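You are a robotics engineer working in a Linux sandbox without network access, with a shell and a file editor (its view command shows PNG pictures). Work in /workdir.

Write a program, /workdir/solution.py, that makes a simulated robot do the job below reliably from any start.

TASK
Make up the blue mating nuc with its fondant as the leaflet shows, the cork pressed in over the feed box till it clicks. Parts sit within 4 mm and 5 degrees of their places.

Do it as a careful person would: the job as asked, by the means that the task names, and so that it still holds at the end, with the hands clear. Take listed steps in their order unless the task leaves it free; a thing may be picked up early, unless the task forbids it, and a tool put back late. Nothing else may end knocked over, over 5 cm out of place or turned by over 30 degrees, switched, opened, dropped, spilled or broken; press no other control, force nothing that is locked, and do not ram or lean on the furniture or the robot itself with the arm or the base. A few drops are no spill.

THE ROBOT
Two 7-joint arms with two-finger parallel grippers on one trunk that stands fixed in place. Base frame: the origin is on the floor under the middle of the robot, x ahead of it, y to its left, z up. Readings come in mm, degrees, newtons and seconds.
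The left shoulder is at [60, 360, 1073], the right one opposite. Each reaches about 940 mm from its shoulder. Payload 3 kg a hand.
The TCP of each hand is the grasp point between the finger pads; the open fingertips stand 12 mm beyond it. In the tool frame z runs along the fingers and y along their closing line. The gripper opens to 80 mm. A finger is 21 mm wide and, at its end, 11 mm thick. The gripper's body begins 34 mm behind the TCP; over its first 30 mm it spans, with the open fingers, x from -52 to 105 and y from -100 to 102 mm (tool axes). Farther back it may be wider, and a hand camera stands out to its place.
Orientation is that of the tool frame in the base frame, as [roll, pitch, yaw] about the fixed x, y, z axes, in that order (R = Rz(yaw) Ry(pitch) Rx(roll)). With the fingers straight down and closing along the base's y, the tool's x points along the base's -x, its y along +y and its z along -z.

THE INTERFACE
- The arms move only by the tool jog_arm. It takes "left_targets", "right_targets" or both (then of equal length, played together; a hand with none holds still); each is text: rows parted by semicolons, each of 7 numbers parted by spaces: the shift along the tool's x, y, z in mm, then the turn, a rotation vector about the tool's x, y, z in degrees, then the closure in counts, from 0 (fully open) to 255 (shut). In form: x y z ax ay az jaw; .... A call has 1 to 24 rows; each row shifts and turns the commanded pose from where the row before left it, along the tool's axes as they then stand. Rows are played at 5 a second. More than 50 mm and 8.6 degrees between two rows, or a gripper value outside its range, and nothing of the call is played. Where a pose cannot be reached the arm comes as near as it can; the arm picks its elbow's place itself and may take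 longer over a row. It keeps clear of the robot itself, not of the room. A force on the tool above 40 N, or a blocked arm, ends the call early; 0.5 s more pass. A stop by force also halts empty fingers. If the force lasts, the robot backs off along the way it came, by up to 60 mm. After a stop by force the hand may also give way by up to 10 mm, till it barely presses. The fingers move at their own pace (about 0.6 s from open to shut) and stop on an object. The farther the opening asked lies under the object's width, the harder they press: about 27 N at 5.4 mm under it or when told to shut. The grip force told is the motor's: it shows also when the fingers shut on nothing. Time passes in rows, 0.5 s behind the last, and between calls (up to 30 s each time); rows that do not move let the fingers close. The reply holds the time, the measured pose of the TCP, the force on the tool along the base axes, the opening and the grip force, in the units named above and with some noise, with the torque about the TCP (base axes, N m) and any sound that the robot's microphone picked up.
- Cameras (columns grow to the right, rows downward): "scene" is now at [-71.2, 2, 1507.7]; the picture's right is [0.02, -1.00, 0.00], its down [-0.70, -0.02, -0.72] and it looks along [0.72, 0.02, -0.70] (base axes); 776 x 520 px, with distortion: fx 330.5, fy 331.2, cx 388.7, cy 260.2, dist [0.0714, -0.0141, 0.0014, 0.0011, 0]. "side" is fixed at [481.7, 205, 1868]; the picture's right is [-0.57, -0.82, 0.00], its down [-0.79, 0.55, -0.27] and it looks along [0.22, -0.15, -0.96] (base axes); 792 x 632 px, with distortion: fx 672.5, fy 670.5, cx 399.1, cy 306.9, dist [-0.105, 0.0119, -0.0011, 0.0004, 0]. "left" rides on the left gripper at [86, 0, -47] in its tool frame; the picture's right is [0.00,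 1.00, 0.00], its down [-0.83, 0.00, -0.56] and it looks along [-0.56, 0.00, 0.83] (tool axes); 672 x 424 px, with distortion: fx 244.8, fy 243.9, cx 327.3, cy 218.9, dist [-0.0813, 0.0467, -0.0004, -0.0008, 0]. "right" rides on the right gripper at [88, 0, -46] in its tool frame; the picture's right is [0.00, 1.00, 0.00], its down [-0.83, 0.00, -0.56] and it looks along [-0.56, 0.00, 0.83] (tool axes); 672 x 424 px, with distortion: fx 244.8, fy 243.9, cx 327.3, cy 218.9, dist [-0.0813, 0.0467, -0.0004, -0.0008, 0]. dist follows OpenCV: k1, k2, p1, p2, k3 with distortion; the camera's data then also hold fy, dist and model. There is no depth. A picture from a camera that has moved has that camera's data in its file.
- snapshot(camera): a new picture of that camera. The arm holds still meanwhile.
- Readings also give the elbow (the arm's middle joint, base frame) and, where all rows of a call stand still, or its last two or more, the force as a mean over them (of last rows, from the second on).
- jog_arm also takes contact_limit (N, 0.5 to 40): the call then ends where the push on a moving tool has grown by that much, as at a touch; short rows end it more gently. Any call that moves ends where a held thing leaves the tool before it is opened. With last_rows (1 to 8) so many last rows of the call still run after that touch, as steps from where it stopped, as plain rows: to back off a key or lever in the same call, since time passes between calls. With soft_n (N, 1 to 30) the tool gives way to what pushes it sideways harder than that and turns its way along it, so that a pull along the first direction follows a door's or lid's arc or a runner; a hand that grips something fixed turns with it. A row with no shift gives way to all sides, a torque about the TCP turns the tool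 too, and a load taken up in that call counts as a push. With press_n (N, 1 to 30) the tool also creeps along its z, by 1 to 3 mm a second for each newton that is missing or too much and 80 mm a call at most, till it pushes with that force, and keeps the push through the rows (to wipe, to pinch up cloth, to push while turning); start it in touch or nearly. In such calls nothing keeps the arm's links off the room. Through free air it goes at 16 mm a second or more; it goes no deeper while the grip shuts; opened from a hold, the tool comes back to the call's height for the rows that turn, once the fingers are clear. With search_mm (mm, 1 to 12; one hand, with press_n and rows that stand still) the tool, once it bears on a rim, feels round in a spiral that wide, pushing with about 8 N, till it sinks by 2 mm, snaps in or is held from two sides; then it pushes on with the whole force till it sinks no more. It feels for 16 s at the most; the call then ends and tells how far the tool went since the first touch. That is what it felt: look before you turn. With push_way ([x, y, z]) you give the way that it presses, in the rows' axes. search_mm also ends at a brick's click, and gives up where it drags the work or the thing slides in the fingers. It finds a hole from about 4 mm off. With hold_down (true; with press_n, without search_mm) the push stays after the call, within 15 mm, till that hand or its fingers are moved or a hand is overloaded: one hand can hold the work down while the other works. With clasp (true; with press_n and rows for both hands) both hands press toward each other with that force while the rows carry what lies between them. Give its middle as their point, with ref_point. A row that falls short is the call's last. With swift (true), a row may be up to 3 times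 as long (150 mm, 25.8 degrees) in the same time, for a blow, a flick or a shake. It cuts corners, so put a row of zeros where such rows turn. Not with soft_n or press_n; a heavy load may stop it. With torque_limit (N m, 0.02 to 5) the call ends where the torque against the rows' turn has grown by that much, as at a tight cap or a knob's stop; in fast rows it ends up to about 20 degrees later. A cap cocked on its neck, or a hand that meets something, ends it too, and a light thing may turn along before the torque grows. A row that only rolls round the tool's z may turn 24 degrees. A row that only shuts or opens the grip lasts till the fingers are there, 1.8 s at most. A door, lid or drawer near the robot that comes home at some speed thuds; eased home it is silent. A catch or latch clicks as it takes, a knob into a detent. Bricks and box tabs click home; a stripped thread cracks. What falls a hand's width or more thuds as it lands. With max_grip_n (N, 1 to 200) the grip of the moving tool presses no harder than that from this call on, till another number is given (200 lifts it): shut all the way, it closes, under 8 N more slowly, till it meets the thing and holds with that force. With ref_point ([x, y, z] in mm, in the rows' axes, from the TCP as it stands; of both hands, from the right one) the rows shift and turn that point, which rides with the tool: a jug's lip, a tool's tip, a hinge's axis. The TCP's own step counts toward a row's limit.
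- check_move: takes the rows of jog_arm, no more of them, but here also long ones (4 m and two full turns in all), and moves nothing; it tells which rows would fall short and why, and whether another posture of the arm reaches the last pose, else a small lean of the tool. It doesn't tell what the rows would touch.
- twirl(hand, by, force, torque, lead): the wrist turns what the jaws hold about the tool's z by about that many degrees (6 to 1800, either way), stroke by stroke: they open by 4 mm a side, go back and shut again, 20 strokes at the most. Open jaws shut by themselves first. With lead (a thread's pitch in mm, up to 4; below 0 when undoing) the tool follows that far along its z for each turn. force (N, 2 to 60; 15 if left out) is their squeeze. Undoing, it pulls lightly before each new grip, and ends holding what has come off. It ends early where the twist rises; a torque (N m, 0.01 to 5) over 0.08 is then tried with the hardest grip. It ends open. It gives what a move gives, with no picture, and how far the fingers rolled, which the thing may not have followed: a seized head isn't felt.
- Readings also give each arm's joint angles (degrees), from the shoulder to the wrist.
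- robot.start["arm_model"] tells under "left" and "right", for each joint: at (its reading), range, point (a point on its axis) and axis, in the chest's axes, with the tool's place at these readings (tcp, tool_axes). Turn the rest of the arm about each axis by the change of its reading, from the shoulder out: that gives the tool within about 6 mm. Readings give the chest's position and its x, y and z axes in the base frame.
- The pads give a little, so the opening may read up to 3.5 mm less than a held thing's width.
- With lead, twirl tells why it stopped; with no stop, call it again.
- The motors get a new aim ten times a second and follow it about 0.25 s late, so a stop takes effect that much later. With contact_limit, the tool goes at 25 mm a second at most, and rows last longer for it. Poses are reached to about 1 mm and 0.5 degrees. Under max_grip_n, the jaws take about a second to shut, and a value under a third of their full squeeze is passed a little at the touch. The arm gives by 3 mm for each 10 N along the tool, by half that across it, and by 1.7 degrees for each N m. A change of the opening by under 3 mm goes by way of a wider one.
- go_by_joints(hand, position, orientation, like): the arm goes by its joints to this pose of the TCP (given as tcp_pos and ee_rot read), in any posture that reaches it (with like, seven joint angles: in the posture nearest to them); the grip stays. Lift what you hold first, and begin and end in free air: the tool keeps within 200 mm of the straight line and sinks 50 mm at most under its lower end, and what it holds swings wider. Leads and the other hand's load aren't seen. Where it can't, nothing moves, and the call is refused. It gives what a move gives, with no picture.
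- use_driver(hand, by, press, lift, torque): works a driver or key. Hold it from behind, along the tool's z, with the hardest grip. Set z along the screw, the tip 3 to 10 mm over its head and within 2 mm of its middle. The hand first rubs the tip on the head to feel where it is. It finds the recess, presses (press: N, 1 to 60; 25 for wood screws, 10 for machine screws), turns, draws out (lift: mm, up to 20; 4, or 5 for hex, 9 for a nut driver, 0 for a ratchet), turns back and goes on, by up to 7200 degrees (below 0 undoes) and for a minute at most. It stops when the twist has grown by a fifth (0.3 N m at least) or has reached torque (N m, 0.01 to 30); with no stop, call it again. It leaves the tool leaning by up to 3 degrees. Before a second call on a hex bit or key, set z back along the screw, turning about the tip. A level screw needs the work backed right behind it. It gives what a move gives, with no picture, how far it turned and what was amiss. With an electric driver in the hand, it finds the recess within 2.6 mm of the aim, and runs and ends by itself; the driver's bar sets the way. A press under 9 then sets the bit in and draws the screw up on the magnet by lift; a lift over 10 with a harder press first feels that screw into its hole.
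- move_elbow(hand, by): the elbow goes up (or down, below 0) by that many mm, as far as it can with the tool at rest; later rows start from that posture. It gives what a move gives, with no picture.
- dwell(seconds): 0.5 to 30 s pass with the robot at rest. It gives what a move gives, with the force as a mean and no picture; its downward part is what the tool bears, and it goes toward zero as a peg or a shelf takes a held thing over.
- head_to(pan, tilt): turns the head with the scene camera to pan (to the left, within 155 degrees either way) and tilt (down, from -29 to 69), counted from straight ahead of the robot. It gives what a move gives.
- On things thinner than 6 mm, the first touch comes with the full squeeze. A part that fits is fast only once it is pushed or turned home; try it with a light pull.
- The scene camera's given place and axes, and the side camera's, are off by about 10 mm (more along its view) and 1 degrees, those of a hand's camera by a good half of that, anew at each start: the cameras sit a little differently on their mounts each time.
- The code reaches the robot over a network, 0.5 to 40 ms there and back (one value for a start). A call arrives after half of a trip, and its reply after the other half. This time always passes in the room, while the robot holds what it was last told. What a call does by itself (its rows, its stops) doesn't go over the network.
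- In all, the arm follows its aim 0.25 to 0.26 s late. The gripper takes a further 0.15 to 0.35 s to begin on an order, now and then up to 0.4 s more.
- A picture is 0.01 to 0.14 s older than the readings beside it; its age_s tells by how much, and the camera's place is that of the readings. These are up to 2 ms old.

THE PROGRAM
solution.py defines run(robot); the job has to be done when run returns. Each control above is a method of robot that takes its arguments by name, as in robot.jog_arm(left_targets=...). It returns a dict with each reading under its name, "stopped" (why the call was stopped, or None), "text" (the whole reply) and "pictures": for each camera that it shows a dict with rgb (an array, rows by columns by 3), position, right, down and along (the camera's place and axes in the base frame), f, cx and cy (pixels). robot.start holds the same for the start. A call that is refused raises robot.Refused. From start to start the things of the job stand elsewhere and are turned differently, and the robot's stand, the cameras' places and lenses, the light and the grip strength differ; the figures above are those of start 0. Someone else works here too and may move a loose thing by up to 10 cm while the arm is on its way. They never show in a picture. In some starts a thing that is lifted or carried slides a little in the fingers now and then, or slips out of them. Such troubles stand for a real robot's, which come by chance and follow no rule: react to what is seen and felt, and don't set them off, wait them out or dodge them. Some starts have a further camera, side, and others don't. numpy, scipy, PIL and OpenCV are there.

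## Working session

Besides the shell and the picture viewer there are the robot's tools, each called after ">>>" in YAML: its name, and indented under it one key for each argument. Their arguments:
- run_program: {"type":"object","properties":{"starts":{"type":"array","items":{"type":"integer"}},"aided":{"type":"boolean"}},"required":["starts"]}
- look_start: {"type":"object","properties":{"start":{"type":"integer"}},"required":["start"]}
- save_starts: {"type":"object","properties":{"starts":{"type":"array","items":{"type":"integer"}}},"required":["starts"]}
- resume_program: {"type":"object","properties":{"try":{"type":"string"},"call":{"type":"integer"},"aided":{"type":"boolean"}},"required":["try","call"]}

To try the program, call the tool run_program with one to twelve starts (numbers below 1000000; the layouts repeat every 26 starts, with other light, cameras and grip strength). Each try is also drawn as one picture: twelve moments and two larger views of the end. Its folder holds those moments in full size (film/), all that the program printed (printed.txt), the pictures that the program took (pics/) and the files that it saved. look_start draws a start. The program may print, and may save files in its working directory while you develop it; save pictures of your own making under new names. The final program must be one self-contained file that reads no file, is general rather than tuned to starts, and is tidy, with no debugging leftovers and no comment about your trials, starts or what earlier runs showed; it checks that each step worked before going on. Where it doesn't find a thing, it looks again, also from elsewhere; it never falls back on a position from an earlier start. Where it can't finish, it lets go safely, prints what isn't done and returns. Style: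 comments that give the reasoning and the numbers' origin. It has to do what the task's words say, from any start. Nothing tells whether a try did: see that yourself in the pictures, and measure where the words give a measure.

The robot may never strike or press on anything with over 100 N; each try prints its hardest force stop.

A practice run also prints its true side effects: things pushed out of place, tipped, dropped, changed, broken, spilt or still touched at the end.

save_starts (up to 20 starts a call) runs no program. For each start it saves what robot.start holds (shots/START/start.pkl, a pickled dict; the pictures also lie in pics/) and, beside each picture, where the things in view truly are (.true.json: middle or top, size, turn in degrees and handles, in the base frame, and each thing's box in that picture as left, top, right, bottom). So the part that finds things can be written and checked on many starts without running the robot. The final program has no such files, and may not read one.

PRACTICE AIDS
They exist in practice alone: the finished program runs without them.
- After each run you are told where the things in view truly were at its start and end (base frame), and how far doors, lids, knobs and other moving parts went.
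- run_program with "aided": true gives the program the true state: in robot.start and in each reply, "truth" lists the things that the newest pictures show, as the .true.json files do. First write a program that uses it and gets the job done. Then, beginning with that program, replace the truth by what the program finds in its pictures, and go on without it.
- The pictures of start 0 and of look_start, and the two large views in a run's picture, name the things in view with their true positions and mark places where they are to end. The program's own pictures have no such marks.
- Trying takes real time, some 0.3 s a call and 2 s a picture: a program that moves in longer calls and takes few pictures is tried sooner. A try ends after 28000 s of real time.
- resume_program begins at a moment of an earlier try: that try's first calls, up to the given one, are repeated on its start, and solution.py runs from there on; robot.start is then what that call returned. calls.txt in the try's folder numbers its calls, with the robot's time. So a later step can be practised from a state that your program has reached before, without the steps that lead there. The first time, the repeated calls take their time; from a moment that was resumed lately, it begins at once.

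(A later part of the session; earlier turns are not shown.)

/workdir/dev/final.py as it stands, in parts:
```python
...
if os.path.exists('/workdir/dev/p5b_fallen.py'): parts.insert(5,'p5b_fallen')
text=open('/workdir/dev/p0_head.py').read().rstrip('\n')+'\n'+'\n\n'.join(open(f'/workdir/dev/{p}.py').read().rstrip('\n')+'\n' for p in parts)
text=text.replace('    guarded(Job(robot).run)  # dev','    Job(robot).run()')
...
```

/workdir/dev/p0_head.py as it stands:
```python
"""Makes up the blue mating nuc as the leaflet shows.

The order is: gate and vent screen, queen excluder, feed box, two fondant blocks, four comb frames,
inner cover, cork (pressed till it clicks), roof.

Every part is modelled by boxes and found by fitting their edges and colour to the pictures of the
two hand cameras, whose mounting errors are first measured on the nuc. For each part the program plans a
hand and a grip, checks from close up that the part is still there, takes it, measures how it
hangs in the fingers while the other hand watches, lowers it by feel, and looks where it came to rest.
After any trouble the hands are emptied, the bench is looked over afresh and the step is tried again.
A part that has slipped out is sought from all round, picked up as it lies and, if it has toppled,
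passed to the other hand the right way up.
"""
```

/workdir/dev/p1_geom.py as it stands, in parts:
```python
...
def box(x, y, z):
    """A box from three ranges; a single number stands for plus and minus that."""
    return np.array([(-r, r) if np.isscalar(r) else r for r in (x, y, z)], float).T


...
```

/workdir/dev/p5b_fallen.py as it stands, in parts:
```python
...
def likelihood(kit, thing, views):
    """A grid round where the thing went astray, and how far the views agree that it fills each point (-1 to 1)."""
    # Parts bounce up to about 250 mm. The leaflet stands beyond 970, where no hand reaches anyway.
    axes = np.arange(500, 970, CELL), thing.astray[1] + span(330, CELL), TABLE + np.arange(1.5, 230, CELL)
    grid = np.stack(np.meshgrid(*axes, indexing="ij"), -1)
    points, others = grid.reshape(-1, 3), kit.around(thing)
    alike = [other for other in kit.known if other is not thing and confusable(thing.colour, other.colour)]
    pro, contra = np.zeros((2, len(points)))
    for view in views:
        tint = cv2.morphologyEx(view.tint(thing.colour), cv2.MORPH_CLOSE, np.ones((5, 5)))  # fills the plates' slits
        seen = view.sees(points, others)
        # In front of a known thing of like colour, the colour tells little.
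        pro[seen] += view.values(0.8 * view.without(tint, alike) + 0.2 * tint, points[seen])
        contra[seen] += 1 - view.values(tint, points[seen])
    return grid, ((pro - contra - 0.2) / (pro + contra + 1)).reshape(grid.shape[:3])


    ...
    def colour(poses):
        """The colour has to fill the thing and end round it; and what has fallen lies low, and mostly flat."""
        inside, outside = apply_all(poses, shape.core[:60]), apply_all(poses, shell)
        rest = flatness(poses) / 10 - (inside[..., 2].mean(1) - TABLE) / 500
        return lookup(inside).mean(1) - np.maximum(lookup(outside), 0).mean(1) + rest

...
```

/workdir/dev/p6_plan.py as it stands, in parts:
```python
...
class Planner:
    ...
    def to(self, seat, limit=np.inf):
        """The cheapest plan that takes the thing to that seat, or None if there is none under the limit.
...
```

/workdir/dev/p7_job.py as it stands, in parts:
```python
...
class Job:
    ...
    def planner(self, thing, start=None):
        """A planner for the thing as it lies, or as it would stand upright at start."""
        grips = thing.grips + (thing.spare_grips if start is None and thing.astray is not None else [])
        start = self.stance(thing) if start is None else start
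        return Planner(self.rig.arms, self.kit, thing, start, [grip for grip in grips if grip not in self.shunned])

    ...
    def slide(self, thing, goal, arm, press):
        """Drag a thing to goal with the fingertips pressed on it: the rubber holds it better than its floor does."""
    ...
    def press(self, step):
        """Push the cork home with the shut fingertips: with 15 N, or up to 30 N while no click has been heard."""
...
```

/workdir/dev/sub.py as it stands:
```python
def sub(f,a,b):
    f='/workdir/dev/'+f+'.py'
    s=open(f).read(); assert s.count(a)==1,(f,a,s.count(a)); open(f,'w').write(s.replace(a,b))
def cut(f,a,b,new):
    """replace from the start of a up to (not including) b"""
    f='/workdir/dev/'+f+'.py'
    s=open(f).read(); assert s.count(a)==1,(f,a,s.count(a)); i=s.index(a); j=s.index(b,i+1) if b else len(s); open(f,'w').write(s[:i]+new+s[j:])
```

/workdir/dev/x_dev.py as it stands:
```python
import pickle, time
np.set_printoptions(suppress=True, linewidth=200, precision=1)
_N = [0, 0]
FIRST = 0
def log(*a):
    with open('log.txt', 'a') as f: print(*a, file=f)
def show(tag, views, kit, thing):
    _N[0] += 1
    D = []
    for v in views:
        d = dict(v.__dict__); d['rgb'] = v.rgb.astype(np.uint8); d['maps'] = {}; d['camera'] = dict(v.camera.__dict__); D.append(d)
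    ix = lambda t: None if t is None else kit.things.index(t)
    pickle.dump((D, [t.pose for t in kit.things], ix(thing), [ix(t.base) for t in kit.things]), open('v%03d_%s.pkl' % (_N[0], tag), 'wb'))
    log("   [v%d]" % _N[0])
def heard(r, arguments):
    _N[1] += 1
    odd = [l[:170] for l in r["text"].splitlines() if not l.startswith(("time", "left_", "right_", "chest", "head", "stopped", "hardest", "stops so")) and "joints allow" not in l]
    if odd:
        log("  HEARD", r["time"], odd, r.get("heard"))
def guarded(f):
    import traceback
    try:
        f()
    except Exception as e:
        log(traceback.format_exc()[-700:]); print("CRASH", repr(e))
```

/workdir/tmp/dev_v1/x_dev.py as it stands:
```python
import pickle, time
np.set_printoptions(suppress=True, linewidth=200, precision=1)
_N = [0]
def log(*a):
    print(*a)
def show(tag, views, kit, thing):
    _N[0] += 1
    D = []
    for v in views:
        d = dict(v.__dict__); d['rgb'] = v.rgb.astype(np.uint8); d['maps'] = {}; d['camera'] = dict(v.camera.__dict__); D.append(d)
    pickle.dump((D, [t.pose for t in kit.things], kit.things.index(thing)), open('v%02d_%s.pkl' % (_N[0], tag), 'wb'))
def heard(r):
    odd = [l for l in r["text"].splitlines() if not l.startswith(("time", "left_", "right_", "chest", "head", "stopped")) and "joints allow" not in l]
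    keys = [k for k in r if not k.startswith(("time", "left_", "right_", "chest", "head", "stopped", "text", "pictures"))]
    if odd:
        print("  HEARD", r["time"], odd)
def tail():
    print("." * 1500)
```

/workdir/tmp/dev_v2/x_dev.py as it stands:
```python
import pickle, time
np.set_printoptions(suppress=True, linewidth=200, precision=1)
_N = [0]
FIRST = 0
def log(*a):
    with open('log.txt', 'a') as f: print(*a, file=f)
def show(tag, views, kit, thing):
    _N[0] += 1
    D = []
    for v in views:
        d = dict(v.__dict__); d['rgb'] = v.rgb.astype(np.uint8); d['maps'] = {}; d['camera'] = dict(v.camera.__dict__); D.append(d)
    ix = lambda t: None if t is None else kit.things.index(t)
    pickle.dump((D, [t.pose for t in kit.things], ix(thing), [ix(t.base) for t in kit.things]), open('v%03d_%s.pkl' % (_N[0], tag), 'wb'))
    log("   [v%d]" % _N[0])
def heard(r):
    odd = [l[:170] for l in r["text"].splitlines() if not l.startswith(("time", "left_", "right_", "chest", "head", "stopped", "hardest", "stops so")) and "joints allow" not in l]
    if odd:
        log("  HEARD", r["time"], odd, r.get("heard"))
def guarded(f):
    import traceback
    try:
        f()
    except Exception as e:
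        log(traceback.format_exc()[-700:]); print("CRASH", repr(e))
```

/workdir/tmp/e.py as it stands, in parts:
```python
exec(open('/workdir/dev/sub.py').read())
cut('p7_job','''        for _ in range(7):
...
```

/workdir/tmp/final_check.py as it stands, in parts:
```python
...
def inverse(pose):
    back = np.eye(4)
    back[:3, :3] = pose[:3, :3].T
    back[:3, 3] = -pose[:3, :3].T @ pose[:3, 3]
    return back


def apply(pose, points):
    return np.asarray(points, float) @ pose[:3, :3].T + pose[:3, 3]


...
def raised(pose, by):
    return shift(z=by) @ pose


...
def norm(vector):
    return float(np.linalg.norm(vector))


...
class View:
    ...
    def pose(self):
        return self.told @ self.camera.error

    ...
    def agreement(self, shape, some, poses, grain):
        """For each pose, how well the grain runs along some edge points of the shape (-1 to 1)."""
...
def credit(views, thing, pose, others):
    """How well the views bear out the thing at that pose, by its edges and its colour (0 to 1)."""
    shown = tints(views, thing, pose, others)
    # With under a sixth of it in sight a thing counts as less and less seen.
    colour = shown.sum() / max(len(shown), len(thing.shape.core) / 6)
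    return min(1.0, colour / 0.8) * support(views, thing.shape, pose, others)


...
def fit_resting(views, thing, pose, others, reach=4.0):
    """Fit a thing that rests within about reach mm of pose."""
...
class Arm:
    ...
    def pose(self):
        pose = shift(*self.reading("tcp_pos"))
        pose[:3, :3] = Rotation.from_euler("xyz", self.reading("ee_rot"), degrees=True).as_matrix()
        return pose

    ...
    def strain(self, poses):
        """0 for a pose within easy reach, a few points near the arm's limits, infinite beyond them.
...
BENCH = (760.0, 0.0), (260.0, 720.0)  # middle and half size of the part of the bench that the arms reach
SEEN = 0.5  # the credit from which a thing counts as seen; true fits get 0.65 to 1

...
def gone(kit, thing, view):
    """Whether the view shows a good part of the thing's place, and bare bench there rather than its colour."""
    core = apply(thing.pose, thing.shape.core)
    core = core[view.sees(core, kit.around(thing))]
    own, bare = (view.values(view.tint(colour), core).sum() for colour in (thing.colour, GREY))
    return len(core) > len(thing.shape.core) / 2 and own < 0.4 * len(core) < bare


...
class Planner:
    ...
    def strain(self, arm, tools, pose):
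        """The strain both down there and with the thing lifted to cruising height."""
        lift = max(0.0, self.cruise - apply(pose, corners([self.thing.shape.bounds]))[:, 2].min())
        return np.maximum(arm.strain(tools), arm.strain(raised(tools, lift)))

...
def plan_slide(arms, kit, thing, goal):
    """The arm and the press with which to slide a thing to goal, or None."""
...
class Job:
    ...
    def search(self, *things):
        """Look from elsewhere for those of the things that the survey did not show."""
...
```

```bash
cd /workdir && sed -n 1700,2111p tmp/final_check.py
```

```text
        anchor = kit.block if thing.base is kit.block else thing
        # One view does not place a fallen part better than those from all round did.
        if not in_place(kit, anchor, [view], 0 if thing.astray is None else 3) or shifted(kit, anchor, [view]):
            if thing.astray is None and not thing.placed:
                self.seek(anchor, [view])  # a close view may tell more than the next survey
            raise Trouble(f"the {anchor.name} is not where it was")
        for other in kit.known:
            if not self.fresh and other.base is None and norm((other.pose - thing.pose)[:2, 3]) < 300 and gone(kit, other, view):
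                raise Trouble(f"the {other.name} is not where it was")

    def approach(self, arm, thing, grip):
        """Bring the hand to 45 mm over a grip on the thing, looking from cruising height and from there."""
        def standoff():
            across = (self.stance(thing) @ grip.hold)[:3, 1]
            way = UP - across * across[2]  # along the faces that it pinches, which slant on a thing that leans
            return shift(*45 * way / norm(way)) @ self.stance(thing) @ grip.take

        self.travel(arm, raised(standoff(), max(5, self.kit.cruise - thing.pose[2, 3] - 45)))
        self.confirm(thing, arm.snapshot())
        # The plan took the elbow to be up; hanging sideways, it brings the forearm down on what stands between.
        if not forearm_free(arm, self.stance(thing) @ grip.take, self.kit.around(thing), 20, arm.elbow):
            arm.raise_elbow()
            if not forearm_free(arm, self.stance(thing) @ grip.take, self.kit.around(thing), 8, arm.elbow):
                raise Trouble("there is no room for the forearm")
        if not arm.go(standoff(), step=25, rest=2):
            raise Trouble("the arm was stopped")
        self.confirm(thing, arm.snapshot())
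        self.fresh = False

    def grasp(self, plan, pose):
        """Feel in from close by and shut the fingers on a thing that has that pose."""
        arm, goal = plan.arm, pose @ plan.grip.take
        if arm.shift_to(goal, step=5, contact_limit=5):
            arm.settle(goal)
        elif (goal - arm.pose)[:3, 3] @ goal[:3, 2] > 3:
            raise Trouble("the fingers met something")
        arm.set_opening(0)
        # The pads give by up to 3.5 mm; a grip that has yet to swing in line reads wider.
        if not arm.holding or not -4 < arm.width - plan.grip.width < 5:
            raise Trouble("the fingers missed it")

    def take(self, plan):
        thing, arm = plan.thing, plan.arm
        arm.opening = plan.opening
        self.shunned.add(plan.grip)
        self.approach(arm, thing, plan.grip)
        plan.origin = self.stance(thing)
        self.grasp(plan, plan.origin)
        self.held, thing.pose, thing.base = plan, None, None
        if not (arm.go(raised(arm.aim, 30), step=10) and arm.holding):
            raise Trouble("it did not come up")
        self.shunned.discard(plan.grip)

    def hand_over(self, giver, pose, step):
        """Pick a part up as it lies and hold it out to the other hand, which takes it by its top. Gives that hand's plan."""
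        kit, thing, arm = self.kit, giver.thing, giver.arm.other
        places = list(itertools.islice(free_places(kit, thing, self.survey), 40)) or [upright(thing.pose)]
        self.take(giver)
        self.stand_aside(arm)
        self.carry(giver, pose)
        for measured in (False, True):
            if not (taker := plan_taking_over(kit, giver, pose, step.entry)):
                raise Trouble(f"the other hand does not get at the {thing.name}")
            arm.opening = taker.opening
            self.travel(arm, pose @ taker.grip.take @ shift(z=-150), make_way=False)
            if not giver.arm.holding:
                raise Trouble("the part slipped out")
            if not measured:
                views = [giver.arm.snapshot(), arm.snapshot()]
                pose = pose_in_hand(kit, thing, giver.arm.pose, giver.grip, views)
                giver.grip = Grip(giver.grip.take, inverse(pose) @ giver.arm.pose, giver.grip.width, 0)
        try:
            arm.go(pose @ taker.grip.take @ shift(z=-35), step=25, rest=2)
            self.grasp(taker, pose)
            taker.origin = min(places, key=lambda place: arm.strain(place @ taker.grip.hold))
            self.held, arm = taker, giver.arm
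        finally:
            # Whichever hand is not to keep it lets go and draws straight back.
            arm.set_opening(min(80, arm.width + RELEASE))
            arm.go(arm.aim @ shift(z=-160), step=25, rest=2)
        return taker

    def slide(self, thing, goal, arm, press):
        """Drag a thing to goal with the fingertips pressed on it: the rubber holds it better than its floor does."""
        arm.opening = press.width
        touch = thing.pose @ press.take
        self.travel(arm, raised(touch, 30))
        arm.settle(raised(touch, 12))
        if arm.go(raised(arm.aim, -18), step=1.5, contact_limit=2):
            raise Trouble(f"the {thing.name} is not where it was")
        # The bench holds nearly as well as the rubber, which creeps there unless it presses hard and moves briskly.
        force, pace = (7, 1.3) if thing.placed else (14, 12)
        push = {"press_n": force, "push_way": list(-arm.aim[2, :3])}
        arm.go(rest=4, **push)
        end = upright(goal) @ inverse(upright(thing.pose)) @ arm.aim
        end[2, 3] = arm.aim[2, 3]
        arm.go(end, step=pace, rest=3, **push)
        arm.go(raised(arm.aim, 8), step=4, rest=0)
        arm.go(raised(arm.aim, 60), step=20, rest=2)
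        self.kit.relocate(thing, goal)
        self.fresh = False

    def draw_nearer(self, step, price):
        """Slide a lid that is hard to reach to where a hand takes it for under that price. False if there is no such place."""
        kit, thing = self.kit, step.thing
        others = kit.around(thing)
        for length, angle in itertools.product(range(30, 160, 20), (180, 155, 205, 130, 230, 105, 255, 80, 280)):
            way = turn(z=angle)[:3, 0]
            poses = [shift(*way * part) @ thing.pose for part in range(10, length + 1, 10)]
            # It may start close to a neighbour, but not come closer.
            margin = min(10, room(thing.pose, thing.shape.boxes, others))
            if all(room(pose, thing.shape.boxes, others) > margin for pose in poses):
                if self.planner(thing, poses[-1]).to(step.entry, price) and (means := plan_slide(self.rig.arms, kit, thing, poses[-1])):
                    self.slide(thing, poses[-1], *means)
                    return True
        return False

    def relay(self, step):
        """Set the part down where a hand can take it on to its seat. False if there is no such place."""
        thing, planner = step.thing, self.planner(step.thing)
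        if thing.holder or planner.prices.min() == np.inf:
            return False
        for place in itertools.islice(free_places(self.kit, thing, self.survey), 60):
            if (plan := planner.to(place, 25)) and self.planner(thing, place).to(step.entry, 12):
                self.take(plan)
                self.set_down(plan, place @ plan.twin)
                return True
        return False

    def free_vent(self):
        """The tall excluder keeps the hand from the vent beside it, so it moves over to the block's far slot.

        There its top has 7 mm of play, and the hand needs that too: the parting finger tips it outward.
        """
        kit = self.kit
        far = max(kit.excluder.berths, key=lambda berth: norm((kit.block.pose @ berth - kit.vent.pose)[:3, 3]))
        self.accomplish(parking(kit.excluder, far, parting=(np.sign(far[0, 3]) * 8, 0)))

    # -- Putting it down -----------------------------------------------------
    def carry(self, plan, pose):
        self.travel(plan.arm, pose @ inverse(plan.hold), apply(plan.hold, corners([plan.thing.shape.bounds])))

    def let_go(self, plan, pose, parting=(0, 0, 0)):
        arm = plan.arm
        arm.set_opening(plan.grip.width + RELEASE)
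        self.held, plan.thing.pose = None, pose
        if pose[2, 2] > 0.995:
            plan.thing.astray = None
        if any(parting):
            arm.go(shift(*parting) @ arm.aim, step=2, rest=3)
        arm.go(raised(arm.aim, 60), step=20, rest=2)

    def set_down(self, plan, pose):
        """Lower a held thing to pose or till it touches, and leave it there."""
        self.carry(plan, raised(pose, 25))
        down = pose @ inverse(plan.hold)
        last = headroom(down, hand_boxes(plan.grip.width + RELEASE), self.kit.around())
        plan.arm.shift_to(raised(down, last or -1), step=3, contact_limit=3)
        self.let_go(plan, pose)

    def put_back(self, plan):
        if (berth := berth_of(plan.thing, plan.origin)) is not None:
            plan.twin = inverse(berth) @ plan.thing.nearest_twin(berth, plan.origin)
            with contextlib.suppress(Trouble):
                self.insert(plan, parking(plan.thing, inverse(plan.thing.holder.pose) @ berth))
        if self.held and plan.arm.holding:
            self.set_down(plan, plan.origin)

    def free_hands(self):
        if self.held and self.held.arm.holding:
            self.put_back(self.held)
        if self.held:
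            self.held.thing.lose(self.held.arm.pose[:3, 3])
            self.held = None
        for arm in self.rig.arms:
            if arm.opening == 0:
                arm.set_opening(min(80, arm.width + RELEASE))

    def measure(self, plan, step):
        """See with both cameras where the host stands and how the part hangs in the fingers."""
        kit, arm, thing = self.kit, plan.arm, step.thing
        views = [arm.snapshot(), arm.other.snapshot()]
        thing.pose = pose_in_hand(kit, thing, arm.pose, plan.grip, views)
        plan.hold = inverse(arm.pose) @ thing.pose
        # Cover and roof hide the rim, which is what places the nuc best.
        found = in_place(kit, step.host, views, 4 if thing in kit.lids else 0)
        thing.pose = None
        if not found:
            raise Trouble(f"the {step.host.name} is not where it was")

    def lower(self, plan, step, offset):
        """Ease the part into its seat, as far as the fingers have room. False if it caught on a rim."""
        arm, foot = plan.arm, plan.hold[:3, 3]
        seated = step.entry @ shift(*offset) @ plan.twin @ inverse(plan.hold)
        last = headroom(seated, hand_boxes(plan.grip.width + RELEASE), self.kit.around())
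        # A part that has slid in the fingers touches down early. Well under the last rim, that is taken for its floor.
        low_enough = seated[2, 3] + last + (np.clip(step.mouths[-1] - 4, 3, 12) if step.mouths[-1] else 12)
        for mouth in step.mouths:
            # It stops 3 mm over each opening that it enters or is let fall into, to line up.
            over = max(mouth + 3, last)
            if not arm.shift_to(raised(seated, over), foot, step=5, contact_limit=10):
                return arm.pose[2, 3] < low_enough
            arm.settle(raised(seated, over), foot, (0.45, 0.7, 1.2), step.seat[:3, :3])
            if over > last and not arm.go(raised(arm.aim, max(-7, last - over)), step=1.5, contact_limit=4):
                return arm.pose[2, 3] < low_enough
        left = arm.pose[2, 3] - seated[2, 3] - last
        if left < 10 or arm.go(raised(arm.aim, 8 - left), step=5, contact_limit=12):
            left = arm.pose[2, 3] - seated[2, 3] - (last or -2)
            if left > 1:
                arm.go(raised(arm.aim, -left), step=1.5, contact_limit=3)
        return arm.pose[2, 3] < low_enough

    def insert(self, plan, step):
        arm = plan.arm

        def over():
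            return raised(step.entry @ plan.twin, step.mouths[0] + 20)

        self.carry(plan, over())
        self.watch(arm.other, step)
        # Should it catch although freshly measured, it is tried a little to each side.
        for offset in ((0, 0), (0, 0), (0.8, 0), (-0.8, 0), (0, 1.2), (0, -1.2), (1.6, 0), (-1.6, 0)):
            if arm.holding:
                self.measure(plan, step)
            down = arm.holding and self.lower(plan, step, offset)
            if not arm.holding:
                raise Trouble("the part slipped out")
            if down:
                self.let_go(plan, step.entry @ plan.twin, step.seat[:3, :2] @ step.parting)
                return
            arm.shift_to(over() @ inverse(plan.hold), step=15, rest=2)
        raise Trouble("it does not go in")

    def press(self, step):
        """Push the cork home with the shut fingertips: with 15 N, or up to 30 N while no click has been heard."""
        arm = self.rig.nearest(step.seat)
        touch = tool(apply(step.seat, [0, 0, CORK.bounds[1, 2]]), arm.coordinates(arm.aim)[5]) @ shift(z=-TIP)
        arm.opening = 0
        self.travel(arm, raised(touch, 40))
        arm.settle(raised(touch, 10))
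        arm.go(raised(arm.aim, -14), step=1.5, contact_limit=3)
        # The arm gives 3 mm for each 10 N, so each step adds about 5 N.
        while arm.reading("ft_force")[2] < (15 if self.rig.clicks else 30) and arm.aim[2, 3] > touch[2, 3] - 18:
            if not arm.go(raised(arm.aim, -2), rest=2):
                break
        proud = arm.pose[2, 3] - touch[2, 3] > 2
        arm.go(raised(touch, 60), step=20, rest=2)
        arm.set_opening(40)
        if proud and not self.rig.clicks:
            step.thing.lose(touch[:3, 3])  # it may be the wrong way up
            raise Trouble("the cork does not go home")
        self.watch(arm.other, step)

    # -- Checking ------------------------------------------------------------
    def inspect(self, step):
        """See where the part has come to rest: by the hand over it and the watching one, else from all round."""
        kit, thing, worth = self.kit, step.thing, 0.0
        arm = self.rig.nearest(thing.pose)
        if norm((arm.pose - thing.pose)[:3, 3]) < 260:
            views = [arm.snapshot(), arm.other.snapshot()]
            pose, worth = pose_near_seat(kit, thing, upright(thing.pose), step.play, views)
        if worth < 0.35:
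            views = self.views_round(arm, thing.pose[:3, 3])
            pose, worth = pose_near_seat(kit, thing, upright(thing.pose), step.play, views)
        thing.pose, thing.base = pose, step.host if pose[2, 3] < step.seat[2, 3] + 4 else None
        # No rim guides the cover, so it could lie anywhere along the nuc.
        if worth < 0.3 or (thing is kit.cover and shifted(kit, thing, views)):
            thing.lose(pose[:3, 3])
            raise Trouble(f"the {thing.name} is not to be seen at its seat")

    def draw_straight(self, step):
        """Pinch the cover's rim and draw it to its place, without lifting it. Gives the arm, or None if neither gets at it."""
        if not (plan := self.planner(step.thing).to(step.goal)):
            return None
        arm = plan.arm
        arm.opening = plan.opening
        self.approach(arm, step.thing, plan.grip)
        self.grasp(plan, step.thing.pose)
        arm.shift_to(step.goal @ plan.grip.take, step=2, rest=2)
        arm.settle(step.goal @ plan.grip.take)
        self.kit.relocate(step.thing, step.goal)
        self.let_go(plan, step.thing.pose)
        return arm

    def push_straight(self, step):
        """Slide a fondant block to its place by its top, where alone there is room. Gives the arm, or None."""
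        arm, press = plan_slide(self.rig.arms, self.kit, step.thing, step.goal) or (None, None)
        if arm:
            self.slide(step.thing, step.goal, arm, press)
        return arm

    def align(self, step):
        """Move a part that lies loose on its seat till its corners are within 2 mm of their places."""
        straighten = self.draw_straight if step.thing is self.kit.cover else self.push_straight
        for tries in range(4):
            if step.miss() < (2 if tries < 2 else 3) or not (arm := straighten(step)):
                break
            self.watch(arm.other, step)
            self.inspect(step)

    # -- The steps -----------------------------------------------------------
    def bring(self, step):
        """Take the part to its seat; False if it was only moved to where that will be easier."""
        kit, thing = self.kit, step.thing
        self.search(thing)
        planner = self.planner(thing)
        plan = planner.to(step.entry, 60)
        if not plan and thing is kit.vent and thing.base is kit.excluder.base is kit.block:
            self.free_vent()
            plan = self.planner(thing).to(step.entry)
        price = plan.price if plan else np.inf
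        on_bench = abs(thing.pose[2, 3] - TABLE) < 3 and thing.pose[2, 2] > 0.995
        if price > 13 and thing in kit.lids and on_bench and planner.prices.min() > 8:
            if self.draw_nearer(step, 9) or self.draw_nearer(step, price - 4):
                return False
        if price > 14 and thing.astray is not None and (handover := plan_handover(kit, planner, step.entry)):
            plan = self.hand_over(*handover, step)
        elif price > 20 and self.relay(step):
            return False
        elif plan:
            self.take(plan)
        else:
            self.shunned.clear()  # they deserve another try if there is nothing else
            raise Trouble(f"no hand gets at the {thing.name}")
        self.rig.clicks = 0
        self.insert(plan, step)
        return True

    def attempt(self, step):
        thing = step.thing
        self.search(step.host)
        if thing.astray is not None:
            self.track_down(step)
        if not (thing.placed or self.bring(step)):
            self.resurvey()
            return False
        self.inspect(step)
        if thing.base is step.host and step.play > 3:
            self.align(step)
        if thing is self.kit.cork and thing.placed:
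            self.press(step)
            self.inspect(step)
        return thing.base is step.host

    def accomplish(self, step):
        """Try till the part sits. After any trouble the hands are emptied and the whole bench is looked over again."""
        thing, troubled, last = step.thing, False, step.seat
        for tries in range(8):
            last = last if thing.pose is None else thing.pose
            try:
                if troubled:
                    self.free_hands()
                    if tries >= 3 and not thing.placed and thing.astray is None:
                        thing.lose(last[:3, 3])  # it may have been knocked over, and only seem to stand
                    self.resurvey()
                    troubled = False
                if self.attempt(step):
                    return
            except Trouble as trouble:
                troubled, reason = True, trouble
        raise reason if troubled else Trouble(f"the {thing.name} does not stay on its seat")

    def steps(self):
        """The leaflet's steps in their order."""
        kit, nuc = self.kit, self.kit.nuc
        yield Step(kit.gate, nuc, shift(GATE_X, 0, 8), [112])
        yield Step(kit.vent, nuc, shift(VENT_X, 0, 50), [70])
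        yield Step(kit.excluder, nuc, shift(EXCLUDER_X, 0, FLOOR), [RIM - FLOOR])
        yield Step(kit.feed_box, nuc, shift(FEED_X, 0, FLOOR), [RIM - FLOOR])
        # Only in the middle of the feed box can the fingers follow a block down. The second has
        # to fall the last 35 mm beside the first and may jostle it, so that is looked at again.
        first = Step(kit.fondant[0], nuc, shift(FEED_X, 23.5, 16), [RIM - 16], 9, (0, -23.5))
        yield first
        yield Step(kit.fondant[1], nuc, shift(FEED_X, -23.5, 16), [RIM - 16], 9, (0, -1))
        yield first
        for frame, x in zip(kit.frames, FRAME_XS[::-1]):
            yield Step(frame, nuc, shift(x, 0, 25), [95, 11])
        cover = Step(kit.cover, nuc, shift(z=RIM), [0], 9)
        yield cover
        yield Step(kit.cork, kit.cover, shift(HOLE_X, 0, 0), [5])
        yield cover  # nothing but friction holds it while the cork is pressed
        yield Step(kit.roof, nuc, shift(z=111), [30, 9], 3)

    def build(self):
        self.calibrate()
        self.take_stock()
        with contextlib.suppress(Trouble):  # what stays hidden may show once other parts are out of the way
            self.search(*self.kit.things)
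        for step in self.steps():
            self.accomplish(step)
            self.doubts.pop(step.thing, None)
            if step.thing.placed and not step.fulfilled():
                self.doubts[step.thing] = f"The {step.thing.name} may sit more than 4 mm or 5 degrees from its place."
            elif step.thing is self.kit.cork and not self.rig.clicks:
                self.doubts[step.thing] = "The cork was pressed in, but no click was heard."

    def run(self):
        faults = Trouble, Lost, self.rig.robot.Refused
        try:
            self.build()
        except faults as fault:
            print(f"Stopped: {fault}.")
        for tidy in (self.free_hands, *(functools.partial(self.stand_aside, arm) for arm in self.rig.arms)):
            with contextlib.suppress(*faults):
                tidy()
        undone = [thing.name for thing in self.kit.things if thing.grips and not thing.placed]
        print(f"Not in place: {', '.join(undone)}." if undone else "The nuc is made up.", *self.doubts.values())


def run(robot):
    Job(robot).run()
```

```bash
cd /workdir && awk 'length>128 {print FILENAME":"FNR": "length": "$0}' dev/p[1-7]*.py | grep -v '# dev$'; cat > tmp/unused.py <<'E'
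import ast,sys,collections,re
src=open(sys.argv[1]).read(); tree=ast.parse(src)
loads=collections.Counter()
for n in ast.walk(tree):
    if isinstance(n,ast.Name) and isinstance(n.ctx,ast.Load): loads[n.id]+=1
    if isinstance(n,ast.Attribute) and isinstance(n.ctx,ast.Load): loads[n.attr]+=1
for n in ast.walk(tree):
    if isinstance(n,(ast.FunctionDef,ast.ClassDef)) and not loads[n.name] and not n.name.startswith('__'): print('unused def',n.name)
    if isinstance(n,ast.Attribute) and isinstance(n.ctx,ast.Store) and not loads[n.attr]: print('unused attr',n.attr,n.lineno)
for n in tree.body:
    if isinstance(n,ast.Assign):
        for t in ast.walk(n):
            if isinstance(t,ast.Name) and isinstance(t.ctx,ast.Store) and not loads[t.id]: print('unused global',t.id)
    if isinstance(n,(ast.Import,ast.ImportFrom)):
        for a in n.names:
            if not loads[(a.asname or a.name)]: print('unused import',a.name)
for f in ast.walk(tree):
    if isinstance(f,ast.FunctionDef):
        st={n.id for n in ast.walk(f) if isinstance(n,ast.Name) and isinstance(n.ctx,ast.Store)}|{a.arg for a in f.args.args}
        ld={n.id for n in ast.walk(f) if isinstance(n,ast.Name) and isinstance(n.ctx,ast.Load)}
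        for x in st-ld-{'_','self'}: print('unused local',f.name,x)
print([l for l in src.split('\n') if re.search(r'\bopen\(|\.load\(|imread|truth|\bstart[s]? \d|trial|debug|TODO',l)])
E
python3 tmp/unused.py tmp/final_check.py
```

```text
dev/p2_parts.py:41: 135:              plain=[box(7.6, 7.6, (0, 5)), *(box(16.5 * np.cos(a), 16.5 * np.sin(a), (5, 20)) for a in np.radians(range(15, 90, 15)))])
dev/p5_find.py:100: 130:             here, there = (credit(views, thing, fit_resting(views, thing, start, others), others) for start in (thing.pose, pose))
dev/p5_find.py:122: 129:         views = [view for view in views if abs(apply(inverse(seat), view.pose[:3, 3])[0]) > 50]  # edge-on, a plate tells nothing
dev/p5b_fallen.py:64: 129:     shell = shape.middle + np.array([way for way in itertools.product((-1, 0, 1), repeat=3) if any(way)]) * (shape.size / 2 + 10)
dev/p5b_fallen.py:79: 129:         return lambda poses: colour(poses) / 2 + np.mean([view.agreement(shape, few, poses, grain) for view, grain in grains], 0)
dev/p5b_fallen.py:96: 130:     """Whether there is wood wherever the roof's handle would be in sight (-1 to 1): white on white, its edges tell too little."""
dev/p6_plan.py:34: 129:     """Plans moves of one thing from one pose, by one of the arms and grips given. obstacles are in the way only at the start."""
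dev/p6_plan.py:149: 130:     options = [(press.price + max(arm.strain(raised(pose @ press.take, rise)) for pose in (thing.pose, goal) for rise in (0, 130))
dev/p7_job.py:35: 130:         return abs(off[2]) < 3.5 and norm(off[3:5]) < 4 and abs(off[5]) < 20 and norm(off[:2]) < (55 if self.thing.presses else 4)
dev/p7_job.py:60: 130:         """The poses by which to go to goal over the top of everything; load are the corners of a held thing in the tool frame."""
dev/p7_job.py:123: 132:         for (x, y, lean), arm in itertools.product(((600, 120, 25), (780, 400, 34), (600, 480, 25), (780, 100, 34)), self.rig.arms):
dev/p7_job.py:248: 129:             if not self.fresh and other.base is None and norm((other.pose - thing.pose)[:2, 3]) < 300 and gone(kit, other, view):
dev/p7_job.py:358: 136:                 if self.planner(thing, poses[-1]).to(step.entry, price) and (means := plan_slide(self.rig.arms, kit, thing, poses[-1])):
[]
```

```bash
cd /workdir && cat > tmp/tidy.py <<'E'
exec(open('/workdir/dev/sub.py').read())
sub('p2_parts','''             plain=[box(7.6, 7.6, (0, 5)), *(box(16.5 * np.cos(a), 16.5 * np.sin(a), (5, 20)) for a in np.radians(range(15, 90, 15)))])''',
'''             plain=[box(7.6, 7.6, (0, 5)),
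                    *(box(16.5 * np.cos(a), 16.5 * np.sin(a), (5, 20)) for a in np.radians(range(15, 90, 15)))])''')
sub('p5_find','''            here, there = (credit(views, thing, fit_resting(views, thing, start, others), others) for start in (thing.pose, pose))
''','''            fits = [fit_resting(views, thing, rough, others) for rough in (thing.pose, pose)]
            here, there = (credit(views, thing, fit, others) for fit in fits)
''')
sub('p5_find','''        views = [view for view in views if abs(apply(inverse(seat), view.pose[:3, 3])[0]) > 50]  # edge-on, a plate tells nothing
''','''        # Seen edge-on, a plate tells nothing.
        views = [view for view in views if abs(apply(inverse(seat), view.pose[:3, 3])[0]) > 50]
''')
sub('p5_find','SEEN = 0.5  # the credit from which a thing counts as seen; true fits get 0.65 to 1',
 'SEEN = 0.5  # the credit from which a thing counts as seen: half of its edges, where it shows its own colour')
sub('p5b_fallen','''    shell = shape.middle + np.array([way for way in itertools.product((-1, 0, 1), repeat=3) if any(way)]) * (shape.size / 2 + 10)
''','''    ways = np.array([way for way in itertools.product((-1, 0, 1), repeat=3) if any(way)])
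    shell = shape.middle + ways * (shape.size / 2 + 10)
''')
sub('p5b_fallen','''        return lambda poses: colour(poses) / 2 + np.mean([view.agreement(shape, few, poses, grain) for view, grain in grains], 0)
''','''        return lambda poses: colour(poses) / 2 + np.mean([view.agreement(shape, few, poses, grain)
                                                          for view, grain in grains], 0)
''')
sub('p5b_fallen','''    """Whether there is wood wherever the roof's handle would be in sight (-1 to 1): white on white, its edges tell too little."""''',
'''    """Whether there is wood wherever the roof's handle would be in sight (-1 to 1); its white edges tell too little."""''')
sub('p5b_fallen','# Parts bounce up to about 250 mm. The leaflet','# The grid leaves room for a bounce of 330 mm to either side. The leaflet')
sub('p6_plan','''    """Plans moves of one thing from one pose, by one of the arms and grips given. obstacles are in the way only at the start."""''',
'''    """Plans moves of one thing from one pose, by the arms and grips given. obstacles are in the way only at that pose."""''')
sub('p6_plan','''    options = [(press.price + max(arm.strain(raised(pose @ press.take, rise)) for pose in (thing.pose, goal) for rise in (0, 130))
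                + norm((arm.pose - goal)[:3, 3]) / 200, arm, press) for arm in arms for press in thing.presses]
''','''    ends = [raised(pose, rise) for pose in (thing.pose, goal) for rise in (0, 130)]
    options = [(press.price + max(arm.strain(end @ press.take) for end in ends) + norm((arm.pose - goal)[:3, 3]) / 200,
                arm, press) for arm in arms for press in thing.presses]
''')
sub('p7_job','''        return abs(off[2]) < 3.5 and norm(off[3:5]) < 4 and abs(off[5]) < 20 and norm(off[:2]) < (55 if self.thing.presses else 4)
''','''        level = abs(off[2]) < 3.5 and norm(off[3:5]) < 4
        return level and abs(off[5]) < 20 and norm(off[:2]) < (55 if self.thing.presses else 4)
''')
sub('p7_job','''"""The poses by which to go to goal over the top of everything; load are the corners of a held thing in the tool frame."""''',
'''"""The way to goal over the top of everything; load are the corners of a held thing in the tool frame."""''')
sub('p7_job','''        for (x, y, lean), arm in itertools.product(((600, 120, 25), (780, 400, 34), (600, 480, 25), (780, 100, 34)), self.rig.arms):
''','''        places = (600, 120, 25), (780, 400, 34), (600, 480, 25), (780, 100, 34)
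        for (x, y, lean), arm in itertools.product(places, self.rig.arms):
''')
sub('p7_job','''            if not self.fresh and other.base is None and norm((other.pose - thing.pose)[:2, 3]) < 300 and gone(kit, other, view):
''','''            near = other.base is None and norm((other.pose - thing.pose)[:2, 3]) < 300
            if near and not self.fresh and gone(kit, other, view):
''')
sub('p7_job','''                if self.planner(thing, poses[-1]).to(step.entry, price) and (means := plan_slide(self.rig.arms, kit, thing, poses[-1])):
                    self.slide(thing, poses[-1], *means)
''','''                goal = poses[-1]
                if self.planner(thing, goal).to(step.entry, price) and (means := plan_slide(self.rig.arms, kit, thing, goal)):
                    self.slide(thing, goal, *means)
''')
open('/workdir/dev/p0_head.py','w').write('''"""Makes up the blue mating nuc as the leaflet shows.

The order is: gate and vent screen, queen excluder, feed box, two fondant blocks, four comb frames,
inner cover, cork (pressed till it clicks), roof.

Every part is modelled by boxes and found by fitting their edges and colour to the pictures of the
two hand cameras, whose mounting errors are first measured on the nuc. For each part the program
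plans a hand and a grip, checks from close up that the part is still there, takes it, measures how
it hangs in the fingers while the other hand watches, lowers it by feel, and looks where it came to
rest. After any trouble the hands are emptied, the bench is looked over afresh and the step is tried
again. A part that has slipped out is sought from all round, picked up as it lies and, if it has
toppled, passed to the other hand the right way up.
"""
''')
E
cat dev/p0_head.py | tail -3; python3 tmp/tidy.py; grep -n "bounce" dev/p5b_fallen.py; grep -n "def draw_nearer" -A16 dev/p7_job.py
```

```text
A part that has slipped out is sought from all round, picked up as it lies and, if it has toppled,
passed to the other hand the right way up.
"""
16:    # The grid leaves room for a bounce of 330 mm to either side. The leaflet stands beyond 970, where no hand reaches anyway.
351:    def draw_nearer(self, step, price):
352-        """Slide a lid that is hard to reach to where a hand takes it for under that price. False if there is no such place."""
353-        kit, thing = self.kit, step.thing
354-        others = kit.around(thing)
355-        for length, angle in itertools.product(range(30, 160, 20), (180, 155, 205, 130, 230, 105, 255, 80, 280)):
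356-            way = turn(z=angle)[:3, 0]
357-            poses = [shift(*way * part) @ thing.pose for part in range(10, length + 1, 10)]
358-            # It may start close to a neighbour, but not come closer.
359-            margin = min(10, room(thing.pose, thing.shape.boxes, others))
360-            if all(room(pose, thing.shape.boxes, others) > margin for pose in poses):
361-                goal = poses[-1]
362-                if self.planner(thing, goal).to(step.entry, price) and (means := plan_slide(self.rig.arms, kit, thing, goal)):
363-                    self.slide(thing, goal, *means)
364-                    return True
365-        return False
366-
367-    def relay(self, step):
```

```bash
cd /workdir && python3 - <<'E'
exec(open('/workdir/dev/sub.py').read())
sub('p5b_fallen','# The grid leaves room for a bounce of 330 mm to either side. The leaflet stands beyond 970, where no hand reaches anyway.',
'# There is room for a bounce of 330 mm to either side. The leaflet stands beyond 970, out of any hand\'s reach.')
E
cat dev/p0_head.py; python3 dev/final.py && python3 -m py_compile solution.py && python3 tmp/unused.py solution.py && diff tmp/final_check.py solution.py | grep -c '^[<>]'; cp solution.py bak/final_038.py; mkdir -p bak/dev_038 && cp dev/p*.py dev/x_dev.py bak/dev_038/; grep -n "print(" solution.py
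```

```text
"""Makes up the blue mating nuc as the leaflet shows.

The order is: gate and vent screen, queen excluder, feed box, two fondant blocks, four comb frames,
inner cover, cork (pressed till it clicks), roof.

Every part is modelled by boxes and found by fitting their edges and colour to the pictures of the
two hand cameras, whose mounting errors are first measured on the nuc. For each part the program
plans a hand and a grip, checks from close up that the part is still there, takes it, measures how
it hangs in the fingers while the other hand watches, lowers it by feel, and looks where it came to
rest. After any trouble the hands are emptied, the bench is looked over afresh and the step is tried
again. A part that has slipped out is sought from all round, picked up as it lies and, if it has
toppled, passed to the other hand the right way up.
"""
2121 lines; longest 128
[]
56
2111:            print(f"Stopped: {fault}.")
2116:        print(f"Not in place: {', '.join(undone)}." if undone else "The nuc is made up.", *self.doubts.values())
```

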